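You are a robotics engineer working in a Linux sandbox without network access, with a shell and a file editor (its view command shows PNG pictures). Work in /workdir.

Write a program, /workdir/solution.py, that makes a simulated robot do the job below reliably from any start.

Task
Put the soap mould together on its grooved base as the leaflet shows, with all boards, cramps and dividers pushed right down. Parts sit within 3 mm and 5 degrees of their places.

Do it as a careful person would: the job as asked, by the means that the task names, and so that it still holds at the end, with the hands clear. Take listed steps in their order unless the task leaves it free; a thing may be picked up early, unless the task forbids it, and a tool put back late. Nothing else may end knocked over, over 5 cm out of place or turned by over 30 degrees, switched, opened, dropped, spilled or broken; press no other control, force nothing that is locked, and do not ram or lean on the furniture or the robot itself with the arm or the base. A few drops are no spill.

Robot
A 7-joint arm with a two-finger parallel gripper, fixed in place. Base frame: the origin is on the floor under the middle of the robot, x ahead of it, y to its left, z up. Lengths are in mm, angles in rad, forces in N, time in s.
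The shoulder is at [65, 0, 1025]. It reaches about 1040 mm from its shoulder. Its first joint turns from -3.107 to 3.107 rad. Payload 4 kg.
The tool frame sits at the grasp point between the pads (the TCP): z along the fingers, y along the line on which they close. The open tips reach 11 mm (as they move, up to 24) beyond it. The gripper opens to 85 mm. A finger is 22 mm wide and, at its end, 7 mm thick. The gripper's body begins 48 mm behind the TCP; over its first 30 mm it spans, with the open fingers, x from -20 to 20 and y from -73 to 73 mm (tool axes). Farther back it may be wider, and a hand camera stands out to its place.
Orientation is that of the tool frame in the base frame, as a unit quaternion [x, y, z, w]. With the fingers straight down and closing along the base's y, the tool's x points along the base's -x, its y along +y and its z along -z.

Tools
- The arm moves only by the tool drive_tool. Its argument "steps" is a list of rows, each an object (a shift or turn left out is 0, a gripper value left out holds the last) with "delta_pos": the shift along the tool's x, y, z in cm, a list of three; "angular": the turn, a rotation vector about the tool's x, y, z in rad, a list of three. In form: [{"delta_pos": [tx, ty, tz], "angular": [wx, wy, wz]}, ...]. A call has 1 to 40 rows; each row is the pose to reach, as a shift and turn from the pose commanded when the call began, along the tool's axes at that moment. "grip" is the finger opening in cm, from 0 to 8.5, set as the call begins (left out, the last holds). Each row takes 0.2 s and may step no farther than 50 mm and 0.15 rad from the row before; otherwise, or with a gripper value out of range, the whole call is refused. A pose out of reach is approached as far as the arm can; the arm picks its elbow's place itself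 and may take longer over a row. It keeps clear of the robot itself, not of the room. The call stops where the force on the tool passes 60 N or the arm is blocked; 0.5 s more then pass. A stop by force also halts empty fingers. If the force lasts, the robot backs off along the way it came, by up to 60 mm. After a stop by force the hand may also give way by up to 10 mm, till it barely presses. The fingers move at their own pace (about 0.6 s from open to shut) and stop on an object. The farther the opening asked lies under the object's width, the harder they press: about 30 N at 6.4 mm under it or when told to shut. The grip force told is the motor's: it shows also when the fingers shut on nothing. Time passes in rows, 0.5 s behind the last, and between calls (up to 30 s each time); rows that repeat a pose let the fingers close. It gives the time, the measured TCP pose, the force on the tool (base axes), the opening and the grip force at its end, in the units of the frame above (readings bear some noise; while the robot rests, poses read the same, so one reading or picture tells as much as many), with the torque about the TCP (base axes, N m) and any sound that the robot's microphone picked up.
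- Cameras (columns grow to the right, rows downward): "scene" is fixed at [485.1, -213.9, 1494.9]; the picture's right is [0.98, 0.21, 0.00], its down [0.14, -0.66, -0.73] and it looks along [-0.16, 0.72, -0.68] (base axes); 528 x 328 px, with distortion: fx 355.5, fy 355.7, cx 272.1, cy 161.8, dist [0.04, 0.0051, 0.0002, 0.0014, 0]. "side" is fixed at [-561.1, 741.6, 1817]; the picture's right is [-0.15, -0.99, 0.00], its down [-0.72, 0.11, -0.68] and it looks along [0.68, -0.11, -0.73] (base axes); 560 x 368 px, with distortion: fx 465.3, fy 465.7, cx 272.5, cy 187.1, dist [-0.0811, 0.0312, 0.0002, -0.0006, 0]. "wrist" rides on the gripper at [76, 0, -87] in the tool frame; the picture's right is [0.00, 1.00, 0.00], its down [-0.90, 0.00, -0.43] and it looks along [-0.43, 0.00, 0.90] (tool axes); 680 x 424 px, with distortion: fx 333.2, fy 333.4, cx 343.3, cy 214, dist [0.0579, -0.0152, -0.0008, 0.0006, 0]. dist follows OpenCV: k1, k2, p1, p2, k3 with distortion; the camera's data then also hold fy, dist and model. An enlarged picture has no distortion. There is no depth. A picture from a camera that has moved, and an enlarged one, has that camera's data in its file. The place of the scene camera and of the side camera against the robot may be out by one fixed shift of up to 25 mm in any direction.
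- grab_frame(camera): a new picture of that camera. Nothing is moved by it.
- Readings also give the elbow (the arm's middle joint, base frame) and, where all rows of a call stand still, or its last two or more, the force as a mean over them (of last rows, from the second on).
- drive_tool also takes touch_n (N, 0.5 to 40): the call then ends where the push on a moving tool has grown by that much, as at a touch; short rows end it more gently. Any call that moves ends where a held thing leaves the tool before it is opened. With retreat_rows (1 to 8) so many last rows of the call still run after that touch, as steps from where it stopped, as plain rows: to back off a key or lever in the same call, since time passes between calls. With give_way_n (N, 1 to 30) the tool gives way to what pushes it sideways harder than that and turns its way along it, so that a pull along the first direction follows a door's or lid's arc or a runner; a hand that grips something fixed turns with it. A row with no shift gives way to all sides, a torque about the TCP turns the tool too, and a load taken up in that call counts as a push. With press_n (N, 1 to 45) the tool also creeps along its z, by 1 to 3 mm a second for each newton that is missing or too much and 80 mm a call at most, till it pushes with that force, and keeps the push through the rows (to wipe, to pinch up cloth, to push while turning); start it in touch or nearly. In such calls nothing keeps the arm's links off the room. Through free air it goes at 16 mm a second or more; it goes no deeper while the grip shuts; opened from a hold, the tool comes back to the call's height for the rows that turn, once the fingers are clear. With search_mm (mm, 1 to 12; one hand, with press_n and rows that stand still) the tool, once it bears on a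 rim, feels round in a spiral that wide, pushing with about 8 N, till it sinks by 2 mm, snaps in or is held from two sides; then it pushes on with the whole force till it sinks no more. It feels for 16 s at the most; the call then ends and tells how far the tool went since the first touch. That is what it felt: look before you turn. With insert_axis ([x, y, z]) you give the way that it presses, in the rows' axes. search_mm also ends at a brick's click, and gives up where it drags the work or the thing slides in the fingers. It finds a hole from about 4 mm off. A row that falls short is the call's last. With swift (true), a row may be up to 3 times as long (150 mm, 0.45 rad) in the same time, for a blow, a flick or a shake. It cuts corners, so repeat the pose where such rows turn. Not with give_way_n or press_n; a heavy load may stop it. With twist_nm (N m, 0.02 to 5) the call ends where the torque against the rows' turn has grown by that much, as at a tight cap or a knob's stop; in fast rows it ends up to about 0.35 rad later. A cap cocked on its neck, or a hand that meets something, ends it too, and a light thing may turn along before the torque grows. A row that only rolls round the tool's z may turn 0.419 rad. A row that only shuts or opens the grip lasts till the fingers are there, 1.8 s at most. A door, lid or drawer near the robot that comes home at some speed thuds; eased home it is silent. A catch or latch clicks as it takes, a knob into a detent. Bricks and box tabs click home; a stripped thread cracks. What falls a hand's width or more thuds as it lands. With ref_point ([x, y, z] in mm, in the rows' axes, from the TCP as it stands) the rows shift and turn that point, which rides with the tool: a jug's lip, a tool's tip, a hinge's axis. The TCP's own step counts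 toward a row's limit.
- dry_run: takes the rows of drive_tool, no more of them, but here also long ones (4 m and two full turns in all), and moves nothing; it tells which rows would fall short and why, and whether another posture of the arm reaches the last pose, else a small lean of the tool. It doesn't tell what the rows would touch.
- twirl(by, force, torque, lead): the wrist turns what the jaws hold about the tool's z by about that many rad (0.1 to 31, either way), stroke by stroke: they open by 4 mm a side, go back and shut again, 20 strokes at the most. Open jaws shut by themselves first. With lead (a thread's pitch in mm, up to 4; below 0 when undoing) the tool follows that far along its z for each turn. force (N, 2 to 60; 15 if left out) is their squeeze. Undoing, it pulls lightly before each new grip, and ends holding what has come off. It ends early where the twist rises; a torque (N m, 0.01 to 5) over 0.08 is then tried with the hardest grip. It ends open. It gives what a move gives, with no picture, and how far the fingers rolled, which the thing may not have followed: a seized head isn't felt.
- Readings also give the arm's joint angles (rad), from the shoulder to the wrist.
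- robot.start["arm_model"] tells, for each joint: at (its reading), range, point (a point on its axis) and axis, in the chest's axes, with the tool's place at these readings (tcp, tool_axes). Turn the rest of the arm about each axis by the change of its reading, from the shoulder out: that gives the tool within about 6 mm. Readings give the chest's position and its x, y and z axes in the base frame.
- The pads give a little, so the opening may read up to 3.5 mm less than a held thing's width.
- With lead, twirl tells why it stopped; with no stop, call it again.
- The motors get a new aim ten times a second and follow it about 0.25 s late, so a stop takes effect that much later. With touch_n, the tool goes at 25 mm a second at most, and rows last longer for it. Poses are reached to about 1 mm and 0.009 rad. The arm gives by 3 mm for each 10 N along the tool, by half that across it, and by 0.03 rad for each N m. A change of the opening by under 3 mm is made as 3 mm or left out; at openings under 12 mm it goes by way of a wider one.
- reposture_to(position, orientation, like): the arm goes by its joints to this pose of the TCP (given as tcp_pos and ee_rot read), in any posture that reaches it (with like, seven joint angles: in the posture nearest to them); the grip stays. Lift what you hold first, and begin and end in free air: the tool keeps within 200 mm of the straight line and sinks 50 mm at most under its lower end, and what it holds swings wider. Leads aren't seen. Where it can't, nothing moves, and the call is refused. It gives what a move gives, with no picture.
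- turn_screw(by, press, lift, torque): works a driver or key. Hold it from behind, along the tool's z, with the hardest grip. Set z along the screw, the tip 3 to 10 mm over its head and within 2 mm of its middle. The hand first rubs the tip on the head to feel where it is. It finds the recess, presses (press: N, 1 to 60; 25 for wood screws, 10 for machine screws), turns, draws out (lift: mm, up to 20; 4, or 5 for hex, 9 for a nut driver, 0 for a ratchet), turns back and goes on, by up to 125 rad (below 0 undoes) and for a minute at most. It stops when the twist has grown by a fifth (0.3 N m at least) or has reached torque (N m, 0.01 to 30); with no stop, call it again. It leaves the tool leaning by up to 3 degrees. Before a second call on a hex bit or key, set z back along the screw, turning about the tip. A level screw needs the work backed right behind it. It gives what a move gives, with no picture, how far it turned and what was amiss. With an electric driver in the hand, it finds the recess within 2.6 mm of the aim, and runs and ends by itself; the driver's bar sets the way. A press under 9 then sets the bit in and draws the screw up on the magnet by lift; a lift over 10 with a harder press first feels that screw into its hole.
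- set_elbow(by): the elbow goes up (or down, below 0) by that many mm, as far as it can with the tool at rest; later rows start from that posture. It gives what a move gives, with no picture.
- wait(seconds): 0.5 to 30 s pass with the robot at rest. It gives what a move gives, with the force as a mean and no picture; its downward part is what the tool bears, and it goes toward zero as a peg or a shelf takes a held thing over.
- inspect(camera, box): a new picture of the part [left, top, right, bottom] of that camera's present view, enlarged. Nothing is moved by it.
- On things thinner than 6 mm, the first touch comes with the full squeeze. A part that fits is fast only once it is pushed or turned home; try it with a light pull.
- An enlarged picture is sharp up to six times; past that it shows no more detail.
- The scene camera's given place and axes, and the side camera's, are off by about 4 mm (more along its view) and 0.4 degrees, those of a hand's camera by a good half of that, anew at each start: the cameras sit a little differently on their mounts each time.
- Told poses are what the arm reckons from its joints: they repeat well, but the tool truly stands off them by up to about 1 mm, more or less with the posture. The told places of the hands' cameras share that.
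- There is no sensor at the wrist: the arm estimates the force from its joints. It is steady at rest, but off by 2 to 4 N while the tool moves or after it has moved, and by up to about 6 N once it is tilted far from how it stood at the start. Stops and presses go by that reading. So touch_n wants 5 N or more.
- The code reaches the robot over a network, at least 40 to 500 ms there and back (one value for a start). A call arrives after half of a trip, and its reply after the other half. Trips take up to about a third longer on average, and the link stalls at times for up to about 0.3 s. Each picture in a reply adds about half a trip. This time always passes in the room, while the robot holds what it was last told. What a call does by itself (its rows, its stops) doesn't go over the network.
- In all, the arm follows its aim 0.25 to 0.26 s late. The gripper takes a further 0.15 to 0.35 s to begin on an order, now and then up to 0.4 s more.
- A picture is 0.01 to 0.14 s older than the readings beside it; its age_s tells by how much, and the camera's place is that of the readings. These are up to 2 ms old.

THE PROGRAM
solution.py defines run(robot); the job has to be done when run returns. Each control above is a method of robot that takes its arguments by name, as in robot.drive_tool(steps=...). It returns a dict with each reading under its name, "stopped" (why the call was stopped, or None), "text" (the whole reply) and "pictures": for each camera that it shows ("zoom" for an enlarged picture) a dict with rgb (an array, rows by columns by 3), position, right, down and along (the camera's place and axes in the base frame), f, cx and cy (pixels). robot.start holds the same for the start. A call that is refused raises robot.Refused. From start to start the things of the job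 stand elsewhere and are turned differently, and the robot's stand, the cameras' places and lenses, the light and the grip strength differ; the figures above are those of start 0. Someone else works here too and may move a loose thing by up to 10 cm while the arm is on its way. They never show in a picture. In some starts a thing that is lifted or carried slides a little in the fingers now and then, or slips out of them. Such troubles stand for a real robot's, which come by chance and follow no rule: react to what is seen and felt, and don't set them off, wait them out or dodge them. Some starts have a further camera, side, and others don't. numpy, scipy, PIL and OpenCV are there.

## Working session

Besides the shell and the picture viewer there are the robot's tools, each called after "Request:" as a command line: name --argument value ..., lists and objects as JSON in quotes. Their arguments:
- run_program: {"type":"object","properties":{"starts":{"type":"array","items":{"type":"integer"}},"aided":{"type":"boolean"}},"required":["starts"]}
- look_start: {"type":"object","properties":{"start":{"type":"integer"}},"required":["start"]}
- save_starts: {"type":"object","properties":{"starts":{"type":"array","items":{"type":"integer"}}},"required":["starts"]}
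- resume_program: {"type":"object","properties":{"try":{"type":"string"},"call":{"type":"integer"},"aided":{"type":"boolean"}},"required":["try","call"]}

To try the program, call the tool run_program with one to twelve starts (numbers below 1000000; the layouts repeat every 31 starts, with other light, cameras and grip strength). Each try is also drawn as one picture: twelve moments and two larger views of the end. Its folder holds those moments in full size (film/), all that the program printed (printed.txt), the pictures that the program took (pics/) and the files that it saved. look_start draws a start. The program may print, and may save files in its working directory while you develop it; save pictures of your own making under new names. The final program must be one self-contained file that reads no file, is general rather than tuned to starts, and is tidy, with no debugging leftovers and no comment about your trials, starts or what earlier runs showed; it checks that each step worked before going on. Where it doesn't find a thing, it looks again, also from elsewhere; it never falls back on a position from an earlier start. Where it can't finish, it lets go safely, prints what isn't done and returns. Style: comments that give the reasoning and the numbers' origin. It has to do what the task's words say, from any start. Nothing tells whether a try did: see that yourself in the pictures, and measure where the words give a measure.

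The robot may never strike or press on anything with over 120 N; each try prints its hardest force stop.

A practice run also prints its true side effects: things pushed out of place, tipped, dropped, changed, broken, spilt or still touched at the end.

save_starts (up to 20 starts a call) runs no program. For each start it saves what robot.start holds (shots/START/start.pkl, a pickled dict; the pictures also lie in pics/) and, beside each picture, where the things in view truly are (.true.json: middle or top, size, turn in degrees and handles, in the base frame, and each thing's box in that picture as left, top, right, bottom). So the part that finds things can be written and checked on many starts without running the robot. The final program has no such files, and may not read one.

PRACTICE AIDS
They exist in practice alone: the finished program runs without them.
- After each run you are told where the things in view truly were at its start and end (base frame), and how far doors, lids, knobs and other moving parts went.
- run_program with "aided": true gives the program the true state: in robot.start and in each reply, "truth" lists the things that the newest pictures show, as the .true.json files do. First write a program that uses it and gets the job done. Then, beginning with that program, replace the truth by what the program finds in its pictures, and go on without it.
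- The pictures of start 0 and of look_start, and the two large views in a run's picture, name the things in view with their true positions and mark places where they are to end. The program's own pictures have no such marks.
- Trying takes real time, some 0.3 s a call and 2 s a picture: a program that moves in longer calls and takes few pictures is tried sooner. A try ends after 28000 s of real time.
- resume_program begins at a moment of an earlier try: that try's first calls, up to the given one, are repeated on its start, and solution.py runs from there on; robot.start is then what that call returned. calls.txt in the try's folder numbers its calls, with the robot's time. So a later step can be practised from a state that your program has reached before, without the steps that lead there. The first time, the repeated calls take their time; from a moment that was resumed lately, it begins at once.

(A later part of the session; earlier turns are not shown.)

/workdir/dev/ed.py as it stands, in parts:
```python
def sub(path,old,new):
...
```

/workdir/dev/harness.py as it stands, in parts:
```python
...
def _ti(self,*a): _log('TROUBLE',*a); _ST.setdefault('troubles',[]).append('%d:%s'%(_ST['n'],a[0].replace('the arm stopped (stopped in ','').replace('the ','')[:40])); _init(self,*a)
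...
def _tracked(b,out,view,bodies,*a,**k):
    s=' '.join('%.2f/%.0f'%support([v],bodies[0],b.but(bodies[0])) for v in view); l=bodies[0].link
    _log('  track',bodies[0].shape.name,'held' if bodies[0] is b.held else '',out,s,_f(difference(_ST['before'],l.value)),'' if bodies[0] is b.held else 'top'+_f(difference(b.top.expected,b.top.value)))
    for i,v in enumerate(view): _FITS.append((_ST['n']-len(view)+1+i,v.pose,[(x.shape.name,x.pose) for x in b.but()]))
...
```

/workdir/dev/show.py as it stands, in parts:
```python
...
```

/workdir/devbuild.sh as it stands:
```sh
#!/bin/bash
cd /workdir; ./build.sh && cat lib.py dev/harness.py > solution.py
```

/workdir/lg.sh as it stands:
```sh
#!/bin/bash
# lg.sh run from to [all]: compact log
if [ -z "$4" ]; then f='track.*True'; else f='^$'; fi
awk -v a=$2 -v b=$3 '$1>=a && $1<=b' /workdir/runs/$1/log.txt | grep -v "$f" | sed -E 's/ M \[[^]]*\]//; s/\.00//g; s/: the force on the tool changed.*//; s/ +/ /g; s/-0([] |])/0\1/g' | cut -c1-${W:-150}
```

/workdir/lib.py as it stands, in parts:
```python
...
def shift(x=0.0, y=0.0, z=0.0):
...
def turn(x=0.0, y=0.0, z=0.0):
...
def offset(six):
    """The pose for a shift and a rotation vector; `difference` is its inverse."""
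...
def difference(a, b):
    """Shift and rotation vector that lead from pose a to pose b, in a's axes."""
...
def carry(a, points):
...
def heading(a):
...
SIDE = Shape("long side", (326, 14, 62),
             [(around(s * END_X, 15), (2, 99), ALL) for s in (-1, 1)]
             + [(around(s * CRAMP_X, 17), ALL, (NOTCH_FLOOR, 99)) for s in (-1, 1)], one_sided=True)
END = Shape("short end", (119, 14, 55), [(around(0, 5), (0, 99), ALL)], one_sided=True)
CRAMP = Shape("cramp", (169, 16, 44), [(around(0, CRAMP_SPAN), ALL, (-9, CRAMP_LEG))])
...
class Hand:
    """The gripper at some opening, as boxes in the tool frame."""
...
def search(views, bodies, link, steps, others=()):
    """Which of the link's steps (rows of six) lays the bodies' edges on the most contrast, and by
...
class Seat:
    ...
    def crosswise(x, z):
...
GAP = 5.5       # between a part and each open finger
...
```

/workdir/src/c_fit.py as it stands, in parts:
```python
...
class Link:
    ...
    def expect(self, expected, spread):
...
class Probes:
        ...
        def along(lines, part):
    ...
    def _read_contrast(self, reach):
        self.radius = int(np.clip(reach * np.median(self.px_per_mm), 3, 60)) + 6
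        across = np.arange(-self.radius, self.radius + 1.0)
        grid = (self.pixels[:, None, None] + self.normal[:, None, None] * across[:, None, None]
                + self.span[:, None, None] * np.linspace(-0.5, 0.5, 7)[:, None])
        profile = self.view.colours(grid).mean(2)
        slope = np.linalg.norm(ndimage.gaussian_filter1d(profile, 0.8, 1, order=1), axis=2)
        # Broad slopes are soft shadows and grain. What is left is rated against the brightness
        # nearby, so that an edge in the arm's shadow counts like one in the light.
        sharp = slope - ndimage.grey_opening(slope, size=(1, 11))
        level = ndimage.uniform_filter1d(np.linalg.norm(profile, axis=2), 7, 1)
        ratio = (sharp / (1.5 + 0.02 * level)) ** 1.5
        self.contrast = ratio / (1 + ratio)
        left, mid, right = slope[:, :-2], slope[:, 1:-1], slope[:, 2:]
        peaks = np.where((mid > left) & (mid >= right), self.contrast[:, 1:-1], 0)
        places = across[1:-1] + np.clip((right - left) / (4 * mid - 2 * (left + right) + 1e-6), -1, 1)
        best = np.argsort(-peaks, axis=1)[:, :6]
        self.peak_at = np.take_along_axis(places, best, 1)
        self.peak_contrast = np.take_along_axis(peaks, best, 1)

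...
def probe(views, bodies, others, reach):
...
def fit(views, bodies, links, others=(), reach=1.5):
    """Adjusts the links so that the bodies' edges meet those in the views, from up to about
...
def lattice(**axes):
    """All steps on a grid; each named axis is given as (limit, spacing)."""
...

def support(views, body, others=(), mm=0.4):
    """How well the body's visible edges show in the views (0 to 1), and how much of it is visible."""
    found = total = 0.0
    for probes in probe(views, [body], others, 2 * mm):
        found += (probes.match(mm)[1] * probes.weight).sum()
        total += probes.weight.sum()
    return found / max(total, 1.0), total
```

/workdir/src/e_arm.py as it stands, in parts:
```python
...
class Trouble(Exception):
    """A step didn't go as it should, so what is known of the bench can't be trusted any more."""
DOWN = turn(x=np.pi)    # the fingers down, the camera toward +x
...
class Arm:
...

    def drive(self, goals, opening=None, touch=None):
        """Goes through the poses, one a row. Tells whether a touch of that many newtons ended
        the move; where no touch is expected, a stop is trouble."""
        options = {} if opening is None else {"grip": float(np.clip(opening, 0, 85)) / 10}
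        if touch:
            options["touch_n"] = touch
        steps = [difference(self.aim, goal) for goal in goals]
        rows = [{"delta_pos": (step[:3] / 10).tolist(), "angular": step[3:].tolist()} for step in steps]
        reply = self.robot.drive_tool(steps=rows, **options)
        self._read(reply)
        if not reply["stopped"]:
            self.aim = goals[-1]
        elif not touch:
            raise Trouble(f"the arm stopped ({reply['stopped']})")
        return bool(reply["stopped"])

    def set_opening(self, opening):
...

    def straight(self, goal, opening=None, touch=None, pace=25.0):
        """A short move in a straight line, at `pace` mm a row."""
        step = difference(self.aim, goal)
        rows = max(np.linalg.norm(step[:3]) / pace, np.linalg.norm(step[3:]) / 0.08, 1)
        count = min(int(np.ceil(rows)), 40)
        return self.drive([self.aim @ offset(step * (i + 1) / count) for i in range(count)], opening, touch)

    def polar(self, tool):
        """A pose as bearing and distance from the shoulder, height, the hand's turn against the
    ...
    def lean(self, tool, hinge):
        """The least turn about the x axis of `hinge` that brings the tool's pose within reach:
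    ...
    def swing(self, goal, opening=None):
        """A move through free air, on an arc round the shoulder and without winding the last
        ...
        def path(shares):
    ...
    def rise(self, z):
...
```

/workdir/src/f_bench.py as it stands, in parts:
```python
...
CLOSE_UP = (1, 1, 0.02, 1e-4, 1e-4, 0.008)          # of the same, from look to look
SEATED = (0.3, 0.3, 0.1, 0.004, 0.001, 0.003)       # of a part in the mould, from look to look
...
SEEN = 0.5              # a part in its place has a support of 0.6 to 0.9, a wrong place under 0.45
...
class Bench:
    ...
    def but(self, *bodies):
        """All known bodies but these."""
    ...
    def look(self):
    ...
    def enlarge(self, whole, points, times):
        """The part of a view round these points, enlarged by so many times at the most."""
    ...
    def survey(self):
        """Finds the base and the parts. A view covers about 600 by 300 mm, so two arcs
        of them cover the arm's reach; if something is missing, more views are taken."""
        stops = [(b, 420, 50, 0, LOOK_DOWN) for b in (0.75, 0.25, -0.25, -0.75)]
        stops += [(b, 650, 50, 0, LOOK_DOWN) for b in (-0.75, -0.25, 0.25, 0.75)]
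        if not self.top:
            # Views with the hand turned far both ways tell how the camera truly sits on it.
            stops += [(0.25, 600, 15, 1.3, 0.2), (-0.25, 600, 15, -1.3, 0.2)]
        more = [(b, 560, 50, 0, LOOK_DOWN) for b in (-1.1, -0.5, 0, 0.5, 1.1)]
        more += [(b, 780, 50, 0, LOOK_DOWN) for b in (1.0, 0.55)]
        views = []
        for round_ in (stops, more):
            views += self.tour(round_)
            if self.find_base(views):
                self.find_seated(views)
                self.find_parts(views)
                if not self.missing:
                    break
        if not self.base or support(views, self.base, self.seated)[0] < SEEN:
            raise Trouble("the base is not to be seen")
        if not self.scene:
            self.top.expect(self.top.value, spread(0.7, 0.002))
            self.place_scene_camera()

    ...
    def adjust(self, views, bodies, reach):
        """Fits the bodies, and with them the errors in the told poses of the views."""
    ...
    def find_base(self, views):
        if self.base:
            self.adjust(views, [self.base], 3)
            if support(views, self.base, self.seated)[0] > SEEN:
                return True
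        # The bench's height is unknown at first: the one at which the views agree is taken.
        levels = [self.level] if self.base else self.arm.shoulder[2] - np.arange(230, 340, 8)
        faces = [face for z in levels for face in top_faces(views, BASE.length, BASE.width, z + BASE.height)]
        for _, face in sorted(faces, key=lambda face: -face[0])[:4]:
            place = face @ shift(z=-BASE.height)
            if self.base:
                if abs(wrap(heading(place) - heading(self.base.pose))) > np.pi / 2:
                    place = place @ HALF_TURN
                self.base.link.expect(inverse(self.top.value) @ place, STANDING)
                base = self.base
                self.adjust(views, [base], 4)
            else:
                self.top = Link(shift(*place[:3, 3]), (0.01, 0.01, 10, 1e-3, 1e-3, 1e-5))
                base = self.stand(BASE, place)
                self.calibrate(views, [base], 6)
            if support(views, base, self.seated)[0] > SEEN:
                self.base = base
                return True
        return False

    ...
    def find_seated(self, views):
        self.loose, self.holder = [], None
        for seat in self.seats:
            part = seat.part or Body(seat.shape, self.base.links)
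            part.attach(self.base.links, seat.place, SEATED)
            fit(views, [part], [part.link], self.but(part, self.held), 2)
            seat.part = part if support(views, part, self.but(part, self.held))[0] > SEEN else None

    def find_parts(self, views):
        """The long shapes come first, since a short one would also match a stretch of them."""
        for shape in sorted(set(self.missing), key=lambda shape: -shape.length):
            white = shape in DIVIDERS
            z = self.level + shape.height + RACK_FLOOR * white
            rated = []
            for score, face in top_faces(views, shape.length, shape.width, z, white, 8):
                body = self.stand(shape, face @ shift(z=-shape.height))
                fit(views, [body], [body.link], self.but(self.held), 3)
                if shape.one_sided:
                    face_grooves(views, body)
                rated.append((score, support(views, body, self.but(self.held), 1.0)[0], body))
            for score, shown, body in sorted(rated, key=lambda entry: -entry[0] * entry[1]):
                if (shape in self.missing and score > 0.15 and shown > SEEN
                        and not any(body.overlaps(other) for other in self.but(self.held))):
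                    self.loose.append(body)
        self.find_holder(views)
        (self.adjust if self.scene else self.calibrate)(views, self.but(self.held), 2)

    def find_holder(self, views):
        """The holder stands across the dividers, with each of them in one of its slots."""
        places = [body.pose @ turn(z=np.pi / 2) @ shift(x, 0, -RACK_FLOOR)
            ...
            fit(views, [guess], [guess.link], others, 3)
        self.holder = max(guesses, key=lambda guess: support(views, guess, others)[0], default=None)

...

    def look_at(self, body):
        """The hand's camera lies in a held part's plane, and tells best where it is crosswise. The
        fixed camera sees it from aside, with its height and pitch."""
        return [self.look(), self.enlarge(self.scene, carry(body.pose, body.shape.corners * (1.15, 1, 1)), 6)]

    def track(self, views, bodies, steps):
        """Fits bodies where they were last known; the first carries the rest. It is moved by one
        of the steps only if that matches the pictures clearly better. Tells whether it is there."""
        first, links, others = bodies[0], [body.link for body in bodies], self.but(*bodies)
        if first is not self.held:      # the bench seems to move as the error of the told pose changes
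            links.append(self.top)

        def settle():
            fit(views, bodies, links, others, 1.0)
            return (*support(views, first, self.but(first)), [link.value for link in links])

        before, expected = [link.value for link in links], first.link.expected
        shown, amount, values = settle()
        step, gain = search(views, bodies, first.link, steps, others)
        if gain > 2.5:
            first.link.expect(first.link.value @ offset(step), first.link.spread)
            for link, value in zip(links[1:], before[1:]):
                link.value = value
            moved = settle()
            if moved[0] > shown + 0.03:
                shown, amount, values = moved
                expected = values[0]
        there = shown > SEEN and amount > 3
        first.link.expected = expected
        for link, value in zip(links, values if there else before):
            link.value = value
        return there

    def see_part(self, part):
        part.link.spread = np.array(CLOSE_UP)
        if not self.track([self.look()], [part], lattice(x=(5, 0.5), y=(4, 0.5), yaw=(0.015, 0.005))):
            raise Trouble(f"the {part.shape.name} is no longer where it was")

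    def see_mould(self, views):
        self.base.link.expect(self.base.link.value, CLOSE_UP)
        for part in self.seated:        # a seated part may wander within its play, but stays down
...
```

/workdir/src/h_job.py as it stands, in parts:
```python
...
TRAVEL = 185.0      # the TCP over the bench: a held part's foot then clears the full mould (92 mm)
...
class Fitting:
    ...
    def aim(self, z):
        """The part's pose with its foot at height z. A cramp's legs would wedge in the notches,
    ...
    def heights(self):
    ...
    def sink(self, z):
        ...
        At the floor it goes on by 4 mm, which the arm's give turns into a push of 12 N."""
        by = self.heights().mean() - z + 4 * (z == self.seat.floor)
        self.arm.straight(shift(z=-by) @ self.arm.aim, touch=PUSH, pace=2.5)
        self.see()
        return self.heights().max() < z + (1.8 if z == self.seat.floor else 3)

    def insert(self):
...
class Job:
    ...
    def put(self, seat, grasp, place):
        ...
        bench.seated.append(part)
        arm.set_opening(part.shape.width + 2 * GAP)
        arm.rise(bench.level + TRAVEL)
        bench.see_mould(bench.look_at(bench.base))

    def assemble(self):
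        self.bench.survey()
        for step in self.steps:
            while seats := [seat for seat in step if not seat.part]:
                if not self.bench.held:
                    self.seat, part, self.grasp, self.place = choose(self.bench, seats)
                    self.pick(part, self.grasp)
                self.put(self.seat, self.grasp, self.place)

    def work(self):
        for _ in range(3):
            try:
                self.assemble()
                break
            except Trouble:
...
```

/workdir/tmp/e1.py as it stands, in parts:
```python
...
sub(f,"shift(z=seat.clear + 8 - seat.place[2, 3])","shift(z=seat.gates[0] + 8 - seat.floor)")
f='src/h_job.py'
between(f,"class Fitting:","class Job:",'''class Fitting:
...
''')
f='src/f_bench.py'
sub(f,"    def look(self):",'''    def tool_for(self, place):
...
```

```bash
cd /workdir && grep -H "left the tool\|not in the fingers\|no longer\|shifted" runs/*/log.txt | grep TROUBLE | cut -c1-140; ./lg.sh 023_start0 228 275
```

```text
runs/015_start23/log.txt: 161  302.3 TROUBLE the base is no longer where it was
runs/016_start23/log.txt: 191  259.2 TROUBLE the long side has shifted in the fingers
runs/020_start8/log.txt:  43   88.2 TROUBLE the arm stopped (stopped in row 5: the held thing left the tool; the commanded pose is now the m
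runs/021_start8/log.txt: 317  337.0 TROUBLE the arm stopped (stopped in row 6: the held thing left the tool; the commanded pose is now the m
runs/023_start0/log.txt: 247  302.3 TROUBLE the base is no longer where it was
runs/023_start0/log.txt: 271  340.9 TROUBLE the base is no longer where it was
runs/023_start14/log.txt: 118  182.8 TROUBLE the short end is not in the fingers
runs/023_start14/log.txt: 183  277.7 TROUBLE the arm stopped (stopped in row 4: the held thing left the tool; the commanded pose is now the 
runs/023_start5/log.txt: 323  392.2 TROUBLE the arm stopped (stopped in row 7: the held thing left the tool; the commanded pose is now the m
 229 280.3 SEATS [-0.56 -0.56 -0.03|-2 0 2] [0.30 0.18 -0.02|-1 0 0] [-0.61 -0.70 0.04|-2 0 -1] [0.72 -1.14 0.08|-3 0 -4] [-0.71 0.29 0.01|-2 -1 -3] [
 229 280.3 PICK long divider [594.0 334.4 750.7] x 0 pitch 0 depth 25 roll 0
 230 286.4 drive [26.04 -372.11 -2.57|248 16 2975]x25 {'grip': 1.5} F [-1.1 -0.3 0.3] w 14.7 
 231 288.0 drive [-23.25 37.79 0.57|3 15 373]x5 {'grip': 1.5} F [-0.7 0.9 0.2] w 14.7 
 233 289.6 drive [1.03 -1.11 75.16|4 2 -1]x5 F [-0.7 -0.9 1.5] w 14.7 
 235 292.1 drive [-0.21 -0.14 32.97|1 1 0]x9 {'touch_n': 10.0} F [0.4 -0.7 1.1] w 14.7 
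 237 294.2 drive [0 0 0|0 0 0]x4 {'grip': 0.0} F [-0.1 -0.9 1.0] w 3.9 
 240 295.6 drive [0.03 0.02 -30|0 0 0]x3 F [-0.6 -0.5 -2.3] w 3.9 
 240 295.6 PUT long divider [0.0 0.0 22.0]
 241 297.2 drive [-0.10 0.07 -77.85|4 4 2]x5 F [-0.3 -0.7 -1.7] w 3.9 
 242 300.6 drive [-6.70 -271.36 0.72|-5 -2 1350]x14 F [-1.0 0.0 -0.9] w 3.9 
 245 302.3 drive [0.21 0.41 36.21|-3 5 -1]x4 F [-0.5 -1.4 0.5] w 3.9 
 247 302.3 track base False 0.38/12 0.52/16 [0 0 0|0 0 0] top[0.17 -0.15 0.04|0 0 0]
 247 302.3 TROUBLE the base is no longer where it was
 248 304.5 drive [0.51 0.98 -154.68|98 -19 -2]x7 F [-0.2 -0.1 -1.3] w 3.9 
 249 311.6 drive [-242.11 474.17 -71.85|539 21 -2608]x25 F [0.5 -1.5 -3.0] w 3.9 
 251 313.8 drive [-46.41 201.36 -22.53|-215 0 451]x8 F [-1.9 -2.8 -2.6] w 3.9 
 253 316.1 drive [-46.41 201.36 -22.13|-215 0 451]x8 F [-1.4 -0.8 -1.3] w 3.9 
 255 318.4 drive [-46.41 201.36 -22.13|-215 0 451]x8 F [-1.6 0.6 -1.2] w 3.9 
 257 321.0 drive [207.60 0 99.01|0 0 0]x9 F [-1.3 -1.2 -1.4] w 3.9 
 259 323.8 drive [-71.82 -311.63 -34.25|215 0 -451]x11 F [-1.3 -1.9 -2.8] w 3.9 
 261 326.7 drive [-71.82 -311.63 -34.25|215 0 -451]x11 F [0.8 -1.8 -1.5] w 3.9 
 263 329.6 drive [-71.87 -311.63 -34.25|215 0 -451]x11 F [1.5 -2.1 -2.3] w 3.9 
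 264 329.6 SURVEY level 740.9 mount [-1.56 -0.07 -0.13|-3 1 1] [('base', [447.0, 563.0, 741.0], 134), ('short divider', [642.0, 259.0, 749.0], -148), 
 264 329.6 PUT long divider [0.0 0.0 22.0]
 265 333.8 set_e {'by': 150} F [0.1 -2.4 -2.9] w 3.9 
 266 339.3 drive [-267.93 537.43 34.46|-598 -134 2612]x25 F [-0.9 0.2 0.2] w 3.9 
 268 339.3 track truth-est [0.2 -0.6 -6.6] BAD
 269 340.9 drive [3.28 0.31 32.95|-2 52 -1]x3 F [-0.5 -0.2 2.1] w 3.9 
 271 340.9 track base False 0.32/12 0.48/16 [0 0 0|0 0 0] top[0.33 -0.15 0.15|0 0 0]
 271 340.9 TROUBLE the base is no longer where it was
 272 343.2 drive [8.95 -0.30 -148.87|108 -20 5]x7 F [-1.0 -0.6 -2.1] w 3.9 
 273 350.2 drive [-241.40 474.37 -90.10|601 -11 -2592]x25 F [-1.0 -2.3 -3.0] w 3.9 
 275 352.5 drive [-46.34 201.37 -23.47|-215 0 451]x8 F [-0.5 -2.0 -2.3] w 3.9 
```

```bash
cd /workdir && ./lg.sh 023_start0 237 272 all | grep track; python3 dev/show.py runs/023_start0 3 0.9 244 246 247 267 268 271
```

```text
 239 294.2 track long divider held True 0.95/21 0.77/46 [-0.72 0.15 0.18|0 2 3] 
 239 294.2 track truth-est [0.3 -0.3 -0.6] True
 244 300.6 track base True 0.43/12 0.58/19 [-0.07 0.26 0|0 0 -1] top[0.17 -0.15 0.04|0 0 0]
 244 300.6 track long divider held True 0.83/22 0.76/45 [-0.25 -0.14 -0.28|-3 -5 -3] 
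 244 300.6 track truth-est [0.2 -0.7 -1.1] True
 247 302.3 track base False 0.38/12 0.52/16 [0 0 0|0 0 0] top[0.17 -0.15 0.04|0 0 0]
 268 339.3 track base True 0.52/15 0.58/19 [-0.57 0.28 0|0 0 0] top[0.33 -0.15 0.15|0 0 0]
 268 339.3 track long divider held True 0.84/24 0.42/45 [3.62 -0.07 -5.32|1 -52 -1] 
 268 339.3 track truth-est [0.2 -0.6 -6.6] BAD
 271 340.9 track base False 0.32/12 0.48/16 [0 0 0|0 0 0] top[0.33 -0.15 0.15|0 0 0]
```

View /workdir/tmp/a.png

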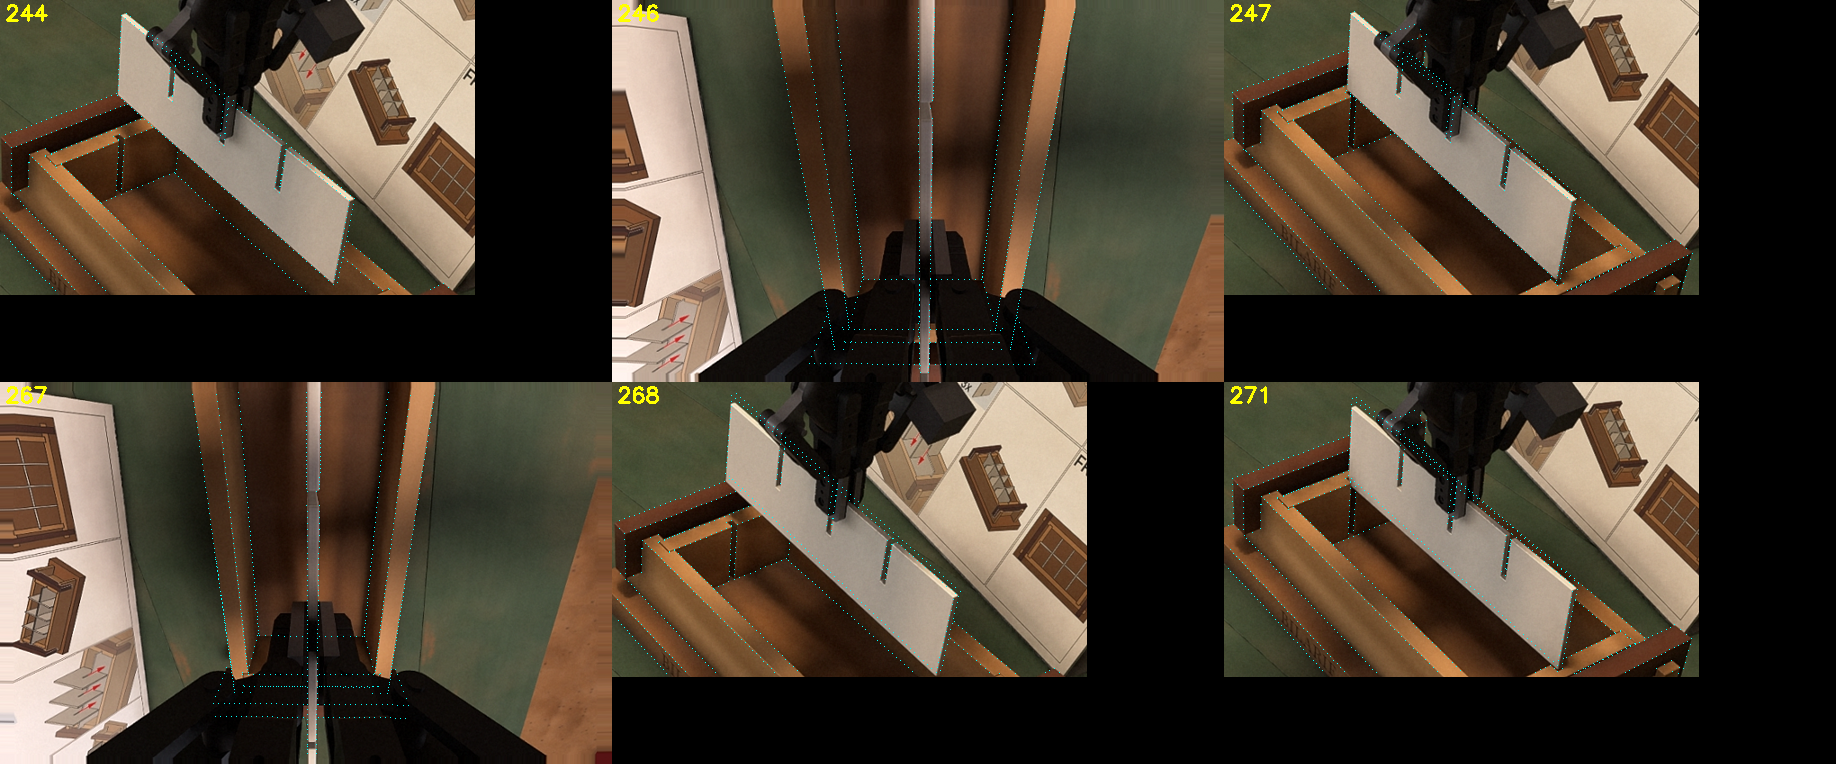

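```bash
cd /workdir && grep -h "PICK\|TROUBLE" runs/020_start8/log.txt runs/021_start8/log.txt runs/023_start14/log.txt | cut -c1-110; echo; python3 - <<'E'
import glob,re
for f in sorted(glob.glob('/workdir/runs/*/log.txt')):
    picks=0; out=[]
    for l in open(f):
        if 'PICK' in l: picks+=1
        m=re.search(r'track (.*) held True.*\[(\S+) (\S+) (\S+)\|(\S+) (\S+) (\S+)\]',l)
        if m and (abs(float(m[2]))>2.5 or m[4].startswith('-') and abs(float(m[4]))>2): out.append((l.split()[0],m[1][-4:],m[2],m[4],m[6]))
    print(f.split('/')[-2],picks,out[:3] or '',end='; ')
E
```

```text
  25   35.1 PICK long side [249.1 609.0 739.7] x 40 pitch 0.00 depth 28 roll 0.00
  43   88.2 TROUBLE the arm stopped (stopped in row 5: the held thing left the tool; the commanded pose is now
  25   35.1 PICK long side [249.5 608.8 740.0] x 40 pitch 0.00 depth 28 roll 0.00
 142  156.4 PICK long side [321.2 599.1 740.2] x 40 pitch 0.00 depth 28 roll 0.00
 183  196.9 PICK short end [156.9 582.4 740.2] x 0 pitch 0.00 depth 25 roll 0.00
 272  279.1 PICK short end [153.9 678.3 739.2] x 0 pitch 0.00 depth 25 roll 0.00
 306  322.2 PICK cramp [315.4 397.3 740.5] x 10 pitch -0.15 depth 10 roll 0.00
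 317  337.0 TROUBLE the arm stopped (stopped in row 6: the held thing left the tool; the commanded pose is now
  24   35.7 PICK long side [333.5 659.4 735.3] x 35 pitch 0.00 depth 28 roll 0.00
  60  111.8 PICK long side [364.8 633.1 735.5] x 35 pitch 0.00 depth 28 roll 0.00
  89  152.7 PICK short end [166.5 627.5 736.0] x 0 pitch 0.00 depth 25 roll 0.00
 118  182.8 TROUBLE the short end is not in the fingers
 135  210.3 PICK short end [305.0 712.9 735.2] x 0 pitch -0.15 depth 25 roll 0.00
 171  260.6 PICK cramp [341.3 413.5 735.8] x 5 pitch 0.00 depth 10 roll 0.00
 183  277.7 TROUBLE the arm stopped (stopped in row 4: the held thing left the tool; the commanded pose is now
 214  334.2 PICK cramp [461.3 266.1 735.1] x 5 pitch 0.00 depth 10 roll 0.00
 337  442.4 TROUBLE the cramp doesn't go down

015_start23 5 [('64', 'side', '0.28', '-2.27', '-4')]; 016_start23 2 [('53', 'side', '-0.84', '-4.24', '33'), ('59', 'side', '-0.50', '-2.80', '34')]; 018_start23 2 ; 019_start23 7 [('434', 'ider', '-0.25', '-2.10', '-40')]; 019_start8 1 ; 020_start8 1 ; 021_start23 5 ; 021_start8 5 [('286', ' end', '0.52', '-5.53', '2')]; 022_start23 1 ; 023_start0 7 [('268', 'ider', '3.62', '-5.32', '-52')]; 023_start14 6 [('150', ' end', '-0.07', '-5.22', '-2')]; 023_start16 5 ; 023_start2 5 ; 023_start23 5 ; 023_start5 6 [('235', 'ramp', '0.18', '-2.87', '18')]; 
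```

```bash
cd /workdir && cat dev/ed.py && python3 - <<'E'
import sys; sys.path.insert(0,'dev')
from ed import *
import re
# support over a list of bodies
sub('src/c_fit.py','''def support(views, body, others=(), mm=0.4):
    """How well the body's visible edges show in the views (0 to 1), and how much of it is visible."""
    found = total = 0.0
    for probes in probe(views, [body], others, 2 * mm):''','''def support(views, bodies, others=(), mm=0.4):
    """How well the bodies' visible edges show in the views (0 to 1), and how many pieces are visible."""
    found = total = 0.0
    for probes in probe(views, bodies, others, 2 * mm):''')
sub('src/c_fit.py','3, 60)) + 6','3, 110)) + 6')
p='src/f_bench.py'
sub(p,'if not self.base or support(views, self.base, self.seated)[0] < SEEN:','if not self.base or support(views, self.mould)[0] < SEEN:')
sub(p,'''            self.adjust(views, [self.base], 3)
            if support(views, self.base, self.seated)[0] > SEEN:''','''            self.adjust(views, self.mould, 3)
            if support(views, self.mould)[0] > SEEN:''')
sub(p,'if support(views, base, self.seated)[0] > SEEN:','if support(views, [base] + self.seated)[0] > SEEN:')
sub(p,'support(views, part, self.but(part, self.held))','support(views, [part], self.but(part, self.held))')
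sub(p,'support(views, body, self.but(self.held), 1.0)','support(views, [body], self.but(self.held), 1.0)')
sub(p,'support(views, guess, others)','support(views, [guess], others)')
s=open(p).read()
i=s.index('    def look_at(self, body):')
s=s[:i]+'''    def look_at(self, body):
        """The hand's camera lies in a held part's plane, and tells best where it is crosswise. The
        fixed camera sees it from aside, with its height and pitch."""
        corners = body.shape.corners
        frame = corners + 15 * np.sign(corners - corners.mean(0))
        return [self.look(), self.enlarge(self.scene, carry(body.pose, frame), 6)]

    def track(self, views, bodies, *lattices):
        """Fits bodies where they were last known; the first carries the rest. It is moved by a step
        of each lattice only if that matches the pictures clearly better. Tells whether it is there."""
        first, links, others = bodies[0].link, [body.link for body in bodies], self.but(*bodies)
        if bodies[0] is not self.held:      # the bench seems to move as the error of the told pose changes
            links.append(self.top)

        def state():
            return first.expected, [link.value for link in links]

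        def restore(expected, values):
            first.expected = expected
            for link, value in zip(links, values):
                link.value = value

        def settle():
            fit(views, bodies, links, others, 1.0)
            shown, amount = support(views, bodies, others)
            return shown * (amount > 3), state()

        before, guess = state(), first.value
        shown, best = settle()
        for steps in lattices:
            restore(*before)
            first.value = guess
            step, gain = search(views, bodies, first, steps, others)
            if gain > 2:
                guess = guess @ offset(step)
        if guess is not before[1][0]:
            first.expect(guess, first.spread)
            moved = settle()
            if moved[0] > shown + 0.03:
                shown, best = moved
        restore(*(best if shown > SEEN else before))
        return shown > SEEN

    def see_part(self, part):
        part.link.spread = np.array(CLOSE_UP)
        if not self.track([self.look()], [part], lattice(x=(5, 0.5), y=(4, 0.5), yaw=(0.015, 0.005))):
            raise Trouble(f"the {part.shape.name} is no longer where it was")

    def see_mould(self, views):
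        self.base.link.expect(self.base.link.value, CLOSE_UP)
        for part in self.seated:        # a seated part may wander within its play, but stays down
            wandered = difference(part.link.expected, part.link.value) * (1, 1, 0, 0, 0, 1)
            part.link.expect(part.link.expected @ offset(wandered), SEATED)
        if not self.track(views, self.mould, lattice(x=(4, 0.5), y=(4, 0.5), yaw=(0.012, 0.004))):
            raise Trouble("the base is no longer where it was")

    def see_held(self, views):
        """A part may slide and turn between the pads: its long edges tell how far down and round,
        and then its ends how far along."""
        if abs(self.arm.opening - self.held.shape.width) > 3:
            raise Trouble(f"the {self.held.shape.name} is not in the fingers")
        if not self.track(views, [self.held], lattice(z=(25, 0.5), pitch=(0.25, 0.005)),
                          lattice(x=(20, 0.25), z=(1.5, 0.5), pitch=(0.015, 0.005))):
            raise Trouble(f"the {self.held.shape.name} has shifted in the fingers")


'''
open(p,'w').write(s)
sub('dev/harness.py','support([v],bodies[0],b.but(bodies[0]))','support([v],bodies,b.but(*bodies))')

# arm
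p='src/e_arm.py'
sub(p,'''    def drive(self, goals, opening=None, touch=None):
        """Goes through the poses, one a row. Tells whether a touch of that many newtons ended
        the move; where no touch is expected, a stop is trouble."""
        options = {} if opening is None else {"grip": float(np.clip(opening, 0, 85)) / 10}
        if touch:''','''    def drive(self, goals, opening=None, touch=None, **options):
        """Goes through the poses, one a row. Tells whether a touch of that many newtons ended
        the move; where no touch is expected, a stop is trouble."""
        if opening is not None:
            options["grip"] = float(np.clip(opening, 0, 85)) / 10
        if touch:''')
sub(p,'''    def straight(self, goal''','''    def bear_down(self, force):
        """Pushes straight down with that force for two seconds."""
        self.drive([self.aim] * 10, press_n=force, insert_axis=(-self.aim[2, :3]).tolist())
        self.aim = self.pose

    def straight(self, goal''')
p='src/h_job.py'
sub(p,'''        return self.heights().max() < z + (1.8 if z == self.seat.floor else 3)''','''        if z == self.seat.floor and self.seat.shape is not SIDE:
            return self.heights().mean() < z + 10
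        return self.heights().max() < z + 3''')
sub(p,'''        by = self.heights().mean() - z + 4 * (z == self.seat.floor)''','''        by = self.heights().mean() - z + (-3 if self.seat.shape is CRAMP else 3) * (z == self.seat.floor)''')
sub(p,'''        arm.set_opening(part.shape.width + 2 * GAP)
        arm.rise(bench.level + TRAVEL)
        bench.see_mould(bench.look_at(bench.base))
''','''        arm.set_opening(part.shape.width + 2 * GAP)
        if part.shape not in (SIDE, END):
            self.press(part)
        arm.rise(bench.level + TRAVEL)
        bench.see_mould(bench.look_at(bench.base))

    def press(self, part):
        arm = self.arm
        top = shift(*carry(part.pose, (0, 0, part.shape.height)))
        yaw = heading(arm.pose) - 0.5 * np.sign(arm.joints[6])
        tool = top @ turn(z=yaw) @ DOWN @ shift(z=-Hand(0).tip)
        tool = arm.lean(tool, top @ turn(z=arm.polar(tool)[0] + np.pi / 2))[1] @ tool
        arm.straight(shift(z=45) @ arm.aim, pace=15)
        arm.swing(shift(z=20) @ tool, 0)
        arm.straight(shift(z=-2) @ tool, pace=4)
        arm.bear_down(40)
        arm.straight(shift(z=45) @ arm.aim, pace=10)
''')
E
./devbuild.sh
```

```text
def sub(path,old,new):
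    path='/workdir/'+path
    s=open(path).read(); assert s.count(old)==1,(path,old,s.count(old)); open(path,'w').write(s.replace(old,new))
def between(path,a,b,new):
    path='/workdir/'+path
    s=open(path).read(); assert s.count(a)==1,(path,a,s.count(a)); i=s.index(a); j=s.index(b,i) if b else len(s); open(path,'w').write(s[:i]+new+s[j:])
```

Request:
run_program --starts '[23,5,16,2]' --aided true

```text
start 23: the program ran to its end; ended at 622 s after 417 calls; force stops 0; side effects: mould rib1 is still touched; picture: runs/024_start23/film.png
truly, at the start (base frame, mm): grooved mould base middle [419.0, 379.0, 752.0], turned -53.0 degrees; long mould side middle [281.0, 546.0, 772.0], turned 39.0 degrees; short mould end middle [98.0, 593.0, 768.0], turned -49.0 degrees; dark wooden cramp middle [416.0, 142.0, 763.0], turned 42.0 degrees; long mould side middle [257.0, 626.0, 772.0], turned 38.0 degrees; short mould end middle [166.0, 738.0, 768.0], turned 10.0 degrees; dark wooden cramp middle [299.0, 214.0, 763.0], turned 43.0 degrees; long white divider middle [630.0, 171.0, 784.0], turned 36.0 degrees; short white divider middle [657.0, 134.0, 784.0], turned -54.0 degrees; short white divider middle [683.0, 98.0, 784.0], turned -54.0 degrees; short white divider middle [710.0, 62.0, 784.0], turned -54.0 degrees
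truly, at the end (base frame, mm): grooved mould base middle [420.0, 379.0, 752.0], turned -53.0 degrees; long mould side middle [370.0, 342.0, 787.0], turned -53.0 degrees; short mould end middle [463.0, 307.0, 819.0], turned 124.0 degrees; dark wooden cramp middle [508.0, 262.0, 808.0], turned 127.0 degrees; long mould side middle [469.0, 417.0, 787.0], turned 127.0 degrees; short mould end middle [318.0, 505.0, 856.0], turned -55.0 degrees; dark wooden cramp middle [331.0, 497.0, 808.0], turned -53.0 degrees; long white divider middle [394.0, 409.0, 844.0], turned -54.0 degrees; short white divider middle [657.0, 134.0, 784.0], turned -54.0 degrees; short white divider middle [220.0, 797.0, 1054.0], turned -11.0 degrees; short white divider middle [710.0, 62.0, 784.0], turned -54.0 degrees
t.pose @ inverse(other.place), drawn[-1]))
                                           ^^^^^^^^^^^^^^^
AttributeError: 'NoneType' object has no attribute 'pose'

real 733 s ['312:divider@80', '326:divider@80', '342:divider@80', '356:divider@80', '372:divider@80', '386:divider@80', "386:short divider doesn't go down"]

start 5: the program ran to its end; ended at 604 s after 497 calls; force stops 0; side effects: mould rib1 is still touched; picture: runs/024_start5/film.png
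truly, at the start (base frame, mm): grooved mould base middle [531.0, 377.0, 748.0], turned -52.0 degrees; long mould side middle [395.0, 570.0, 768.0], turned 45.0 degrees; short mould end middle [105.0, 598.0, 765.0], turned -151.0 degrees; dark wooden cramp middle [450.0, 179.0, 759.0], turned 32.0 degrees; long mould side middle [360.0, 639.0, 768.0], turned 43.0 degrees; short mould end middle [202.0, 709.0, 765.0], turned -1.0 degrees; dark wooden cramp middle [322.0, 339.0, 759.0], turned 53.0 degrees; long white divider middle [696.0, 173.0, 780.0], turned 33.0 degrees; short white divider middle [720.0, 135.0, 780.0], turned -57.0 degrees; short white divider middle [745.0, 97.0, 780.0], turned -57.0 degrees; short white divider middle [770.0, 60.0, 780.0], turned -57.0 degrees
truly, at the end (base frame, mm): grooved mould base middle [531.0, 377.0, 748.0], turned -52.0 degrees; long mould side middle [482.0, 338.0, 784.0], turned -51.0 degrees; short mould end middle [605.0, 282.0, 857.0], turned 129.0 degrees; dark wooden cramp middle [438.0, 491.0, 805.0], turned 128.0 degrees; long mould side middle [579.0, 415.0, 784.0], turned 128.0 degrees; short mould end middle [452.0, 475.0, 885.0], turned -52.0 degrees; dark wooden cramp middle [622.0, 261.0, 805.0], turned 128.0 degrees; long white divider middle [529.0, 378.0, 880.0], turned 128.0 degrees; short white divider middle [720.0, 135.0, 780.0], turned -57.0 degrees; short white divider middle [494.0, 421.0, 947.0], turned -52.0 degrees; short white divider middle [770.0, 60.0, 780.0], turned -57.0 degrees; leaflet middle [814.0, 552.0, 870.0], turned -44.0 degrees
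real 750 s ['100:row 4: held thing left tool; commanded p', '341:divider@86', '350:divider@86', '361:divider@86', '372:divider@86', '383:divider@86', '390:divider@86', "390:short divider doesn't go down", '430:divider@80', '446:divider@80', '458:divider@80', '468:divider@80', '482:divider@80', '496:divider@80', "496:short divider doesn't go down"]

start 16: the program ran to its end; ended at 571 s after 437 calls; force stops 0; side effects: mould rib2 is still touched; picture: runs/024_start16/film.png
truly, at the start (base frame, mm): grooved mould base middle [428.0, 424.0, 749.0], turned -47.0 degrees; long mould side middle [218.0, 534.0, 770.0], turned 44.0 degrees; short mould end middle [10.0, 598.0, 766.0], turned 62.0 degrees; dark wooden cramp middle [457.0, 155.0, 760.0], turned 48.0 degrees; long mould side middle [193.0, 636.0, 770.0], turned 42.0 degrees; short mould end middle [92.0, 681.0, 766.0], turned -73.0 degrees; dark wooden cramp middle [304.0, 307.0, 760.0], turned 61.0 degrees; long white divider middle [595.0, 227.0, 781.0], turned 59.0 degrees; short white divider middle [634.0, 204.0, 781.0], turned -31.0 degrees; short white divider middle [672.0, 181.0, 781.0], turned -31.0 degrees; short white divider middle [711.0, 157.0, 781.0], turned -31.0 degrees; divider holder middle [653.0, 192.0, 753.0], turned -31.0 degrees
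truly, at the end (base frame, mm): grooved mould base middle [429.0, 425.0, 749.0], turned -47.0 degrees; long mould side middle [474.0, 467.0, 785.0], turned 133.0 degrees; short mould end middle [229.0, 842.0, 919.0], turned 171.0 degrees; dark wooden cramp middle [330.0, 533.0, 806.0], turned 133.0 degrees; long mould side middle [384.0, 383.0, 785.0], turned -47.0 degrees; short mould end middle [7.0, 840.0, 1029.0], turned 7.0 degrees; dark wooden cramp middle [529.0, 318.0, 806.0], turned -47.0 degrees; long white divider middle [121.0, 838.0, 981.0], turned 1.0 degrees; short white divider middle [634.0, 204.0, 781.0], turned -31.0 degrees; short white divider middle [672.0, 181.0, 781.0], turned -31.0 degrees; short white divider middle [80.0, 812.0, 1054.0], turned -1.0 degrees
real 746 s ['339:divider@71', '348:divider@71', '355:divider@71', '362:divider@71', '369:divider@71', '376:divider@71', "376:short divider doesn't go down", '407:base is not to be seen', '437:base is not to be seen']

start 2: the program ran to its end; ended at 504 s after 486 calls; force stops 0; side effects: mould rib0 is still touched; picture: runs/024_start2/film.png
truly, at the start (base frame, mm): grooved mould base middle [473.0, 441.0, 753.0], turned -39.0 degrees; long mould side middle [291.0, 584.0, 773.0], turned 50.0 degrees; short mould end middle [210.0, 741.0, 770.0], turned 40.0 degrees; dark wooden cramp middle [471.0, 235.0, 764.0], turned 64.0 degrees; long mould side middle [283.0, 661.0, 773.0], turned 49.0 degrees; short mould end middle [132.0, 637.0, 770.0], turned 121.0 degrees; dark wooden cramp middle [280.0, 387.0, 764.0], turned 15.0 degrees; long white divider middle [639.0, 201.0, 785.0], turned 53.0 degrees; short white divider middle [675.0, 174.0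, 785.0], turned -37.0 degrees; short white divider middle [711.0, 147.0, 785.0], turned -37.0 degrees; short white divider middle [747.0, 120.0, 785.0], turned -37.0 degrees; divider holder middle [693.0, 160.0, 757.0], turned -37.0 degrees; leaflet middle [650.0, 589.0, 875.0], turned -46.0 degrees
truly, at the end (base frame, mm): grooved mould base middle [473.0, 442.0, 753.0], turned -39.0 degrees; long mould side middle [512.0, 490.0, 788.0], turned 141.0 degrees; short mould end middle [568.0, 364.0, 839.0], turned 141.0 degrees; dark wooden cramp middle [588.0, 350.0, 809.0], turned -39.0 degrees; long mould side middle [434.0, 394.0, 788.0], turned -39.0 degrees; short mould end middle [375.0, 517.0, 838.0], turned -39.0 degrees; dark wooden cramp middle [359.0, 534.0, 810.0], turned 141.0 degrees; long white divider middle [470.0, 441.0, 846.0], turned -39.0 degrees; short white divider middle [123.0, 811.0, 1053.0], turned -4.0 degrees; short white divider middle [710.0, 147.0, 785.0], turned -37.0 degrees; short white divider middle [746.0, 120.0, 785.0], turned -37.0 degrees
t.pose @ inverse(other.place), drawn[-1]))
                                           ^^^^^^^^^^^^^^^
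AttributeError: 'NoneType' object has no attribute 'pose'

real 696 s ['274:divider@53', '285:divider@41', '296:divider@33', '309:divider@25', '357:divider@80', '371:divider@80', '383:divider@80', '397:divider@80', '444:divider@33', '455:divider@24', "455:short divider doesn't go down"]
```

```bash
cd /workdir && grep -h "press_n" runs/024_start*/log.txt | sed -E "s/'insert_axis.*\]\}//" | cut -c1-120 | head -6; for s in 23 5 16 2; do echo == $s; awk '/PICK long divider/{f=1} f' runs/024_start$s/log.txt | grep "PICK\|PUT\|lined\|sunk\|BAD" | head -17 | sed -E 's/ +/ /g' | cut -c1-100; done
```

```text
 197  273.6     drive [0.00 0.00 0.00|0 0 0]x10 {'press_n': 40,  F [-9.0 -3.8 39.4] M [-0.61, 0.23, 0.17] w 0.0 
 242  325.3     drive [0.00 0.00 0.00|0 0 0]x10 {'press_n': 40,  F [-5.6 -8.6 38.5] M [-0.57, 0.15, 0.1] w 0.0 
 292  383.5     drive [0.00 0.00 0.00|0 0 0]x10 {'press_n': 40,  F [-8.2 -7.9 39.7] M [-0.57, -0.04, 0.14] w 0.0 
 196  243.9     drive [0.00 0.00 0.00|0 0 0]x10 {'press_n': 40,  F [-4.9 -12.2 39.5] M [-0.64, 0.62, 0.25] w 0.0 
 241  289.0     drive [0.00 0.00 0.00|0 0 0]x10 {'press_n': 40,  F [-9.2 -8.9 40.2] M [-0.3, 1.03, 0.36] w 0.0 
 327  367.8     drive [0.00 0.00 0.00|0 0 0]x10 {'press_n': 40,  F [-6.2 -8.9 39.3] M [-0.49, 0.38, 0.26] w 0.0 
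== 23
 245 386.6 PICK long divider [630.4 172.0 748.1] x 0 pitch 0.00 depth 25 roll 0.00
 256 405.6 PUT long divider [0.0 0.0 22.0]
 265 417.5 lined 80 x 0.2 y -0.0 0.5 z 0.1 -0.0
 268 419.9 sunk 71 x -0.0 y 0.2 0.2 z 1.8 1.5 F [-0.3 0.6 3.3] 
 271 423.9 sunk 53 x -0.6 y 0.6 0.5 z 2.0 1.9 F [0.2 -1.8 7.3] 
 274 427.9 sunk 35 x -0.4 y 0.7 0.6 z -0.6 -0.7 F [-0.5 -0.3 7.2] 
 277 431.7 sunk 22 x -0.5 y 0.9 0.5 z 0.4 0.3 F [-1.5 -0.7 13.0] 
 286 448.8 PICK short divider [683.2 100.0 747.7] x -20 pitch 0.00 depth 25 roll 0.00
 297 467.9 PUT short divider [-59.0 0.0 22.0]
 306 479.1 lined 95 x -0.2 y -0.3 -0.3 z -1.2 -1.0
 309 481.5 sunk 86 x 0.1 y 0.3 0.2 z 2.4 2.3 F [1.5 -0.8 3.8] 
 312 484.6 sunk 80 x 0.7 y 0.4 0.4 z 4.3 3.3 F [0.4 -0.8 9.9] MISS
 320 493.0 lined 87 x -0.2 y 0.0 -0.0 z -0.5 -0.6
 323 494.8 sunk 86 x -0.0 y 0.6 0.6 z -0.1 -0.2 F [2.5 -1.9 -2.6] 
 326 497.8 sunk 80 x 0.1 y 0.4 0.3 z 4.1 3.4 F [2.0 -0.4 3.8] MISS
 336 508.0 lined 87 x -0.3 y 0.4 -0.0 z -1.0 -0.4
 339 509.8 sunk 86 x 0.0 y 0.7 0.2 z -0.0 0.5 F [2.1 -0.0 -1.8] 
== 5
 277 389.4 PICK long divider [695.1 172.5 745.4] x 0 pitch 0.00 depth 25 roll 0.00
 288 405.3 PUT long divider [0.0 0.0 22.0]
 299 416.5 lined 80 x -0.2 y -0.3 -0.2 z -0.2 -0.3
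 302 418.4 sunk 71 x 0.0 y 0.0 0.2 z 1.5 1.7 F [-0.8 1.4 2.1] 
 305 421.6 sunk 53 x 0.2 y 0.4 0.5 z 1.5 1.5 F [-0.1 -1.3 5.1] 
 308 424.8 sunk 35 x 0.6 y 0.3 0.4 z 0.3 -0.1 F [-0.7 0.3 5.2] 
 311 427.8 sunk 22 x 0.6 y 0.3 0.3 z -0.1 -0.2 F [-0.1 -2.5 11.1] 
 320 443.3 PICK short divider [744.0 97.4 745.7] x -20 pitch 0.00 depth 25 roll 0.00
 331 459.0 PUT short divider [-59.0 0.0 22.0]
 338 466.1 lined 95 x 0.0 y 0.4 0.4 z -0.6 -0.3
 341 468.5 sunk 86 x 0.4 y 0.3 0.1 z 3.3 3.3 F [-2.1 0.0 3.5] MISS
 347 474.2 lined 92 x -0.1 y 0.3 -0.1 z 0.2 0.4
 350 475.9 sunk 86 x -0.5 y 0.2 -0.3 z 3.8 3.2 F [-0.8 1.1 3.1] MISS
 358 482.5 lined 93 x 0.0 y -0.4 -0.2 z 0.7 0.8
 361 484.4 sunk 86 x -0.0 y -0.9 -1.0 z 3.6 3.0 F [-1.8 0.8 4.0] MISS
 369 490.5 lined 93 x -0.1 y -0.0 -0.4 z -0.0 0.2
 372 492.2 sunk 86 x -0.1 y -0.1 -0.8 z 3.3 2.9 F [-2.3 0.4 3.1] MISS
== 16
 246 328.8 PICK long divider [595.4 226.7 746.5] x 0 pitch 0.00 depth 25 roll 0.00
 257 344.6 PUT long divider [0.0 0.0 22.0]
 275 360.0 lined 80 x -0.1 y -0.5 0.5 z 0.2 1.1
 278 362.4 sunk 71 x -0.3 y 0.1 -0.0 z 0.7 1.4 F [-0.1 1.8 2.2] 
 281 365.6 sunk 53 x -0.0 y 0.4 -0.1 z 1.1 1.8 F [-0.5 0.3 5.7] 
 284 368.8 sunk 35 x 0.1 y 0.3 -0.0 z -0.4 0.2 F [-1.5 -0.8 5.8] 
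 287 371.8 sunk 22 x 0.2 y 0.4 0.3 z -0.1 -0.1 F [-0.7 -1.5 10.4] 
 296 387.1 PICK short divider [710.6 156.1 746.0] x -20 pitch 0.00 depth 25 roll 0.00
 307 402.9 PUT short divider [-59.0 0.0 22.0]
 314 410.4 lined 95 x -0.1 y 0.4 0.2 z 0.6 0.5
 317 412.8 sunk 86 x 0.5 y 0.5 0.4 z 2.7 2.2 F [0.4 -0.4 5.4] 
 320 415.4 sunk 80 x 0.6 y 0.8 0.6 z 2.5 1.9 F [-1.2 -0.2 9.8] 
 336 426.1 lined 80 x 0.3 y 0.4 0.5 z 2.0 1.6
 339 428.2 sunk 71 x 0.2 y 0.5 0.7 z 5.0 4.0 F [-2.2 0.9 10.6] MISS
 345 433.1 lined 79 x 0.2 y -0.3 0.0 z 0.7 0.8
 348 435.0 sunk 71 x -0.0 y 0.3 0.6 z 4.5 4.5 F [-2.7 1.6 7.2] MISS
 352 437.9 lined 79 x 0.0 y 0.2 0.3 z -1.0 -0.9
== 2
 245 292.2 PICK long divider [638.1 201.1 748.6] x 0 pitch 0.00 depth 25 roll 0.00
 256 307.8 PUT long divider [0.0 0.0 22.0]
 268 323.0 lined 80 x -0.1 y 0.3 0.3 z 0.5 0.6
 271 324.6 sunk 71 x -0.3 y -0.2 -0.3 z 1.9 2.2 F [-1.0 1.5 1.6] 
 274 327.5 sunk 53 x -0.4 y -0.5 -0.5 z 2.9 3.3 F [0.7 3.1 7.5] MISS
 282 332.3 lined 59 x -0.5 y -0.4 -0.4 z -0.1 0.2
 285 334.7 sunk 41 x 1.1 y -0.6 -0.3 z 6.3 6.9 F [-0.9 3.9 9.8] MISS
 293 339.2 lined 51 x -0.3 y -0.1 -0.2 z -0.3 0.3
 296 341.6 sunk 33 x 1.0 y -0.3 -0.7 z 6.7 7.1 F [-0.7 3.7 8.5] MISS
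 306 347.0 lined 43 x 0.2 y -0.3 -0.1 z 0.6 0.6
 309 349.4 sunk 25 x 1.2 y -0.1 -0.3 z 6.1 6.1 F [-0.7 3.0 7.5] MISS
 319 354.9 lined 34 x 0.1 y -0.2 -0.2 z 0.3 0.3
 322 357.1 sunk 22 x 0.9 y -0.0 -0.6 z 3.6 4.3 F [-0.8 6.4 6.7] 
 331 371.0 PICK short divider [674.6 173.7 749.7] x -20 pitch 0.00 depth 25 roll 0.00
 341 382.4 track truth-est [1.7 -0.4 0.2] BAD
 342 384.0 PUT short divider [-59.0 0.0 22.0]
 351 391.1 lined 95 x 0.3 y -0.3 -0.1 z 0.7 0.5
```

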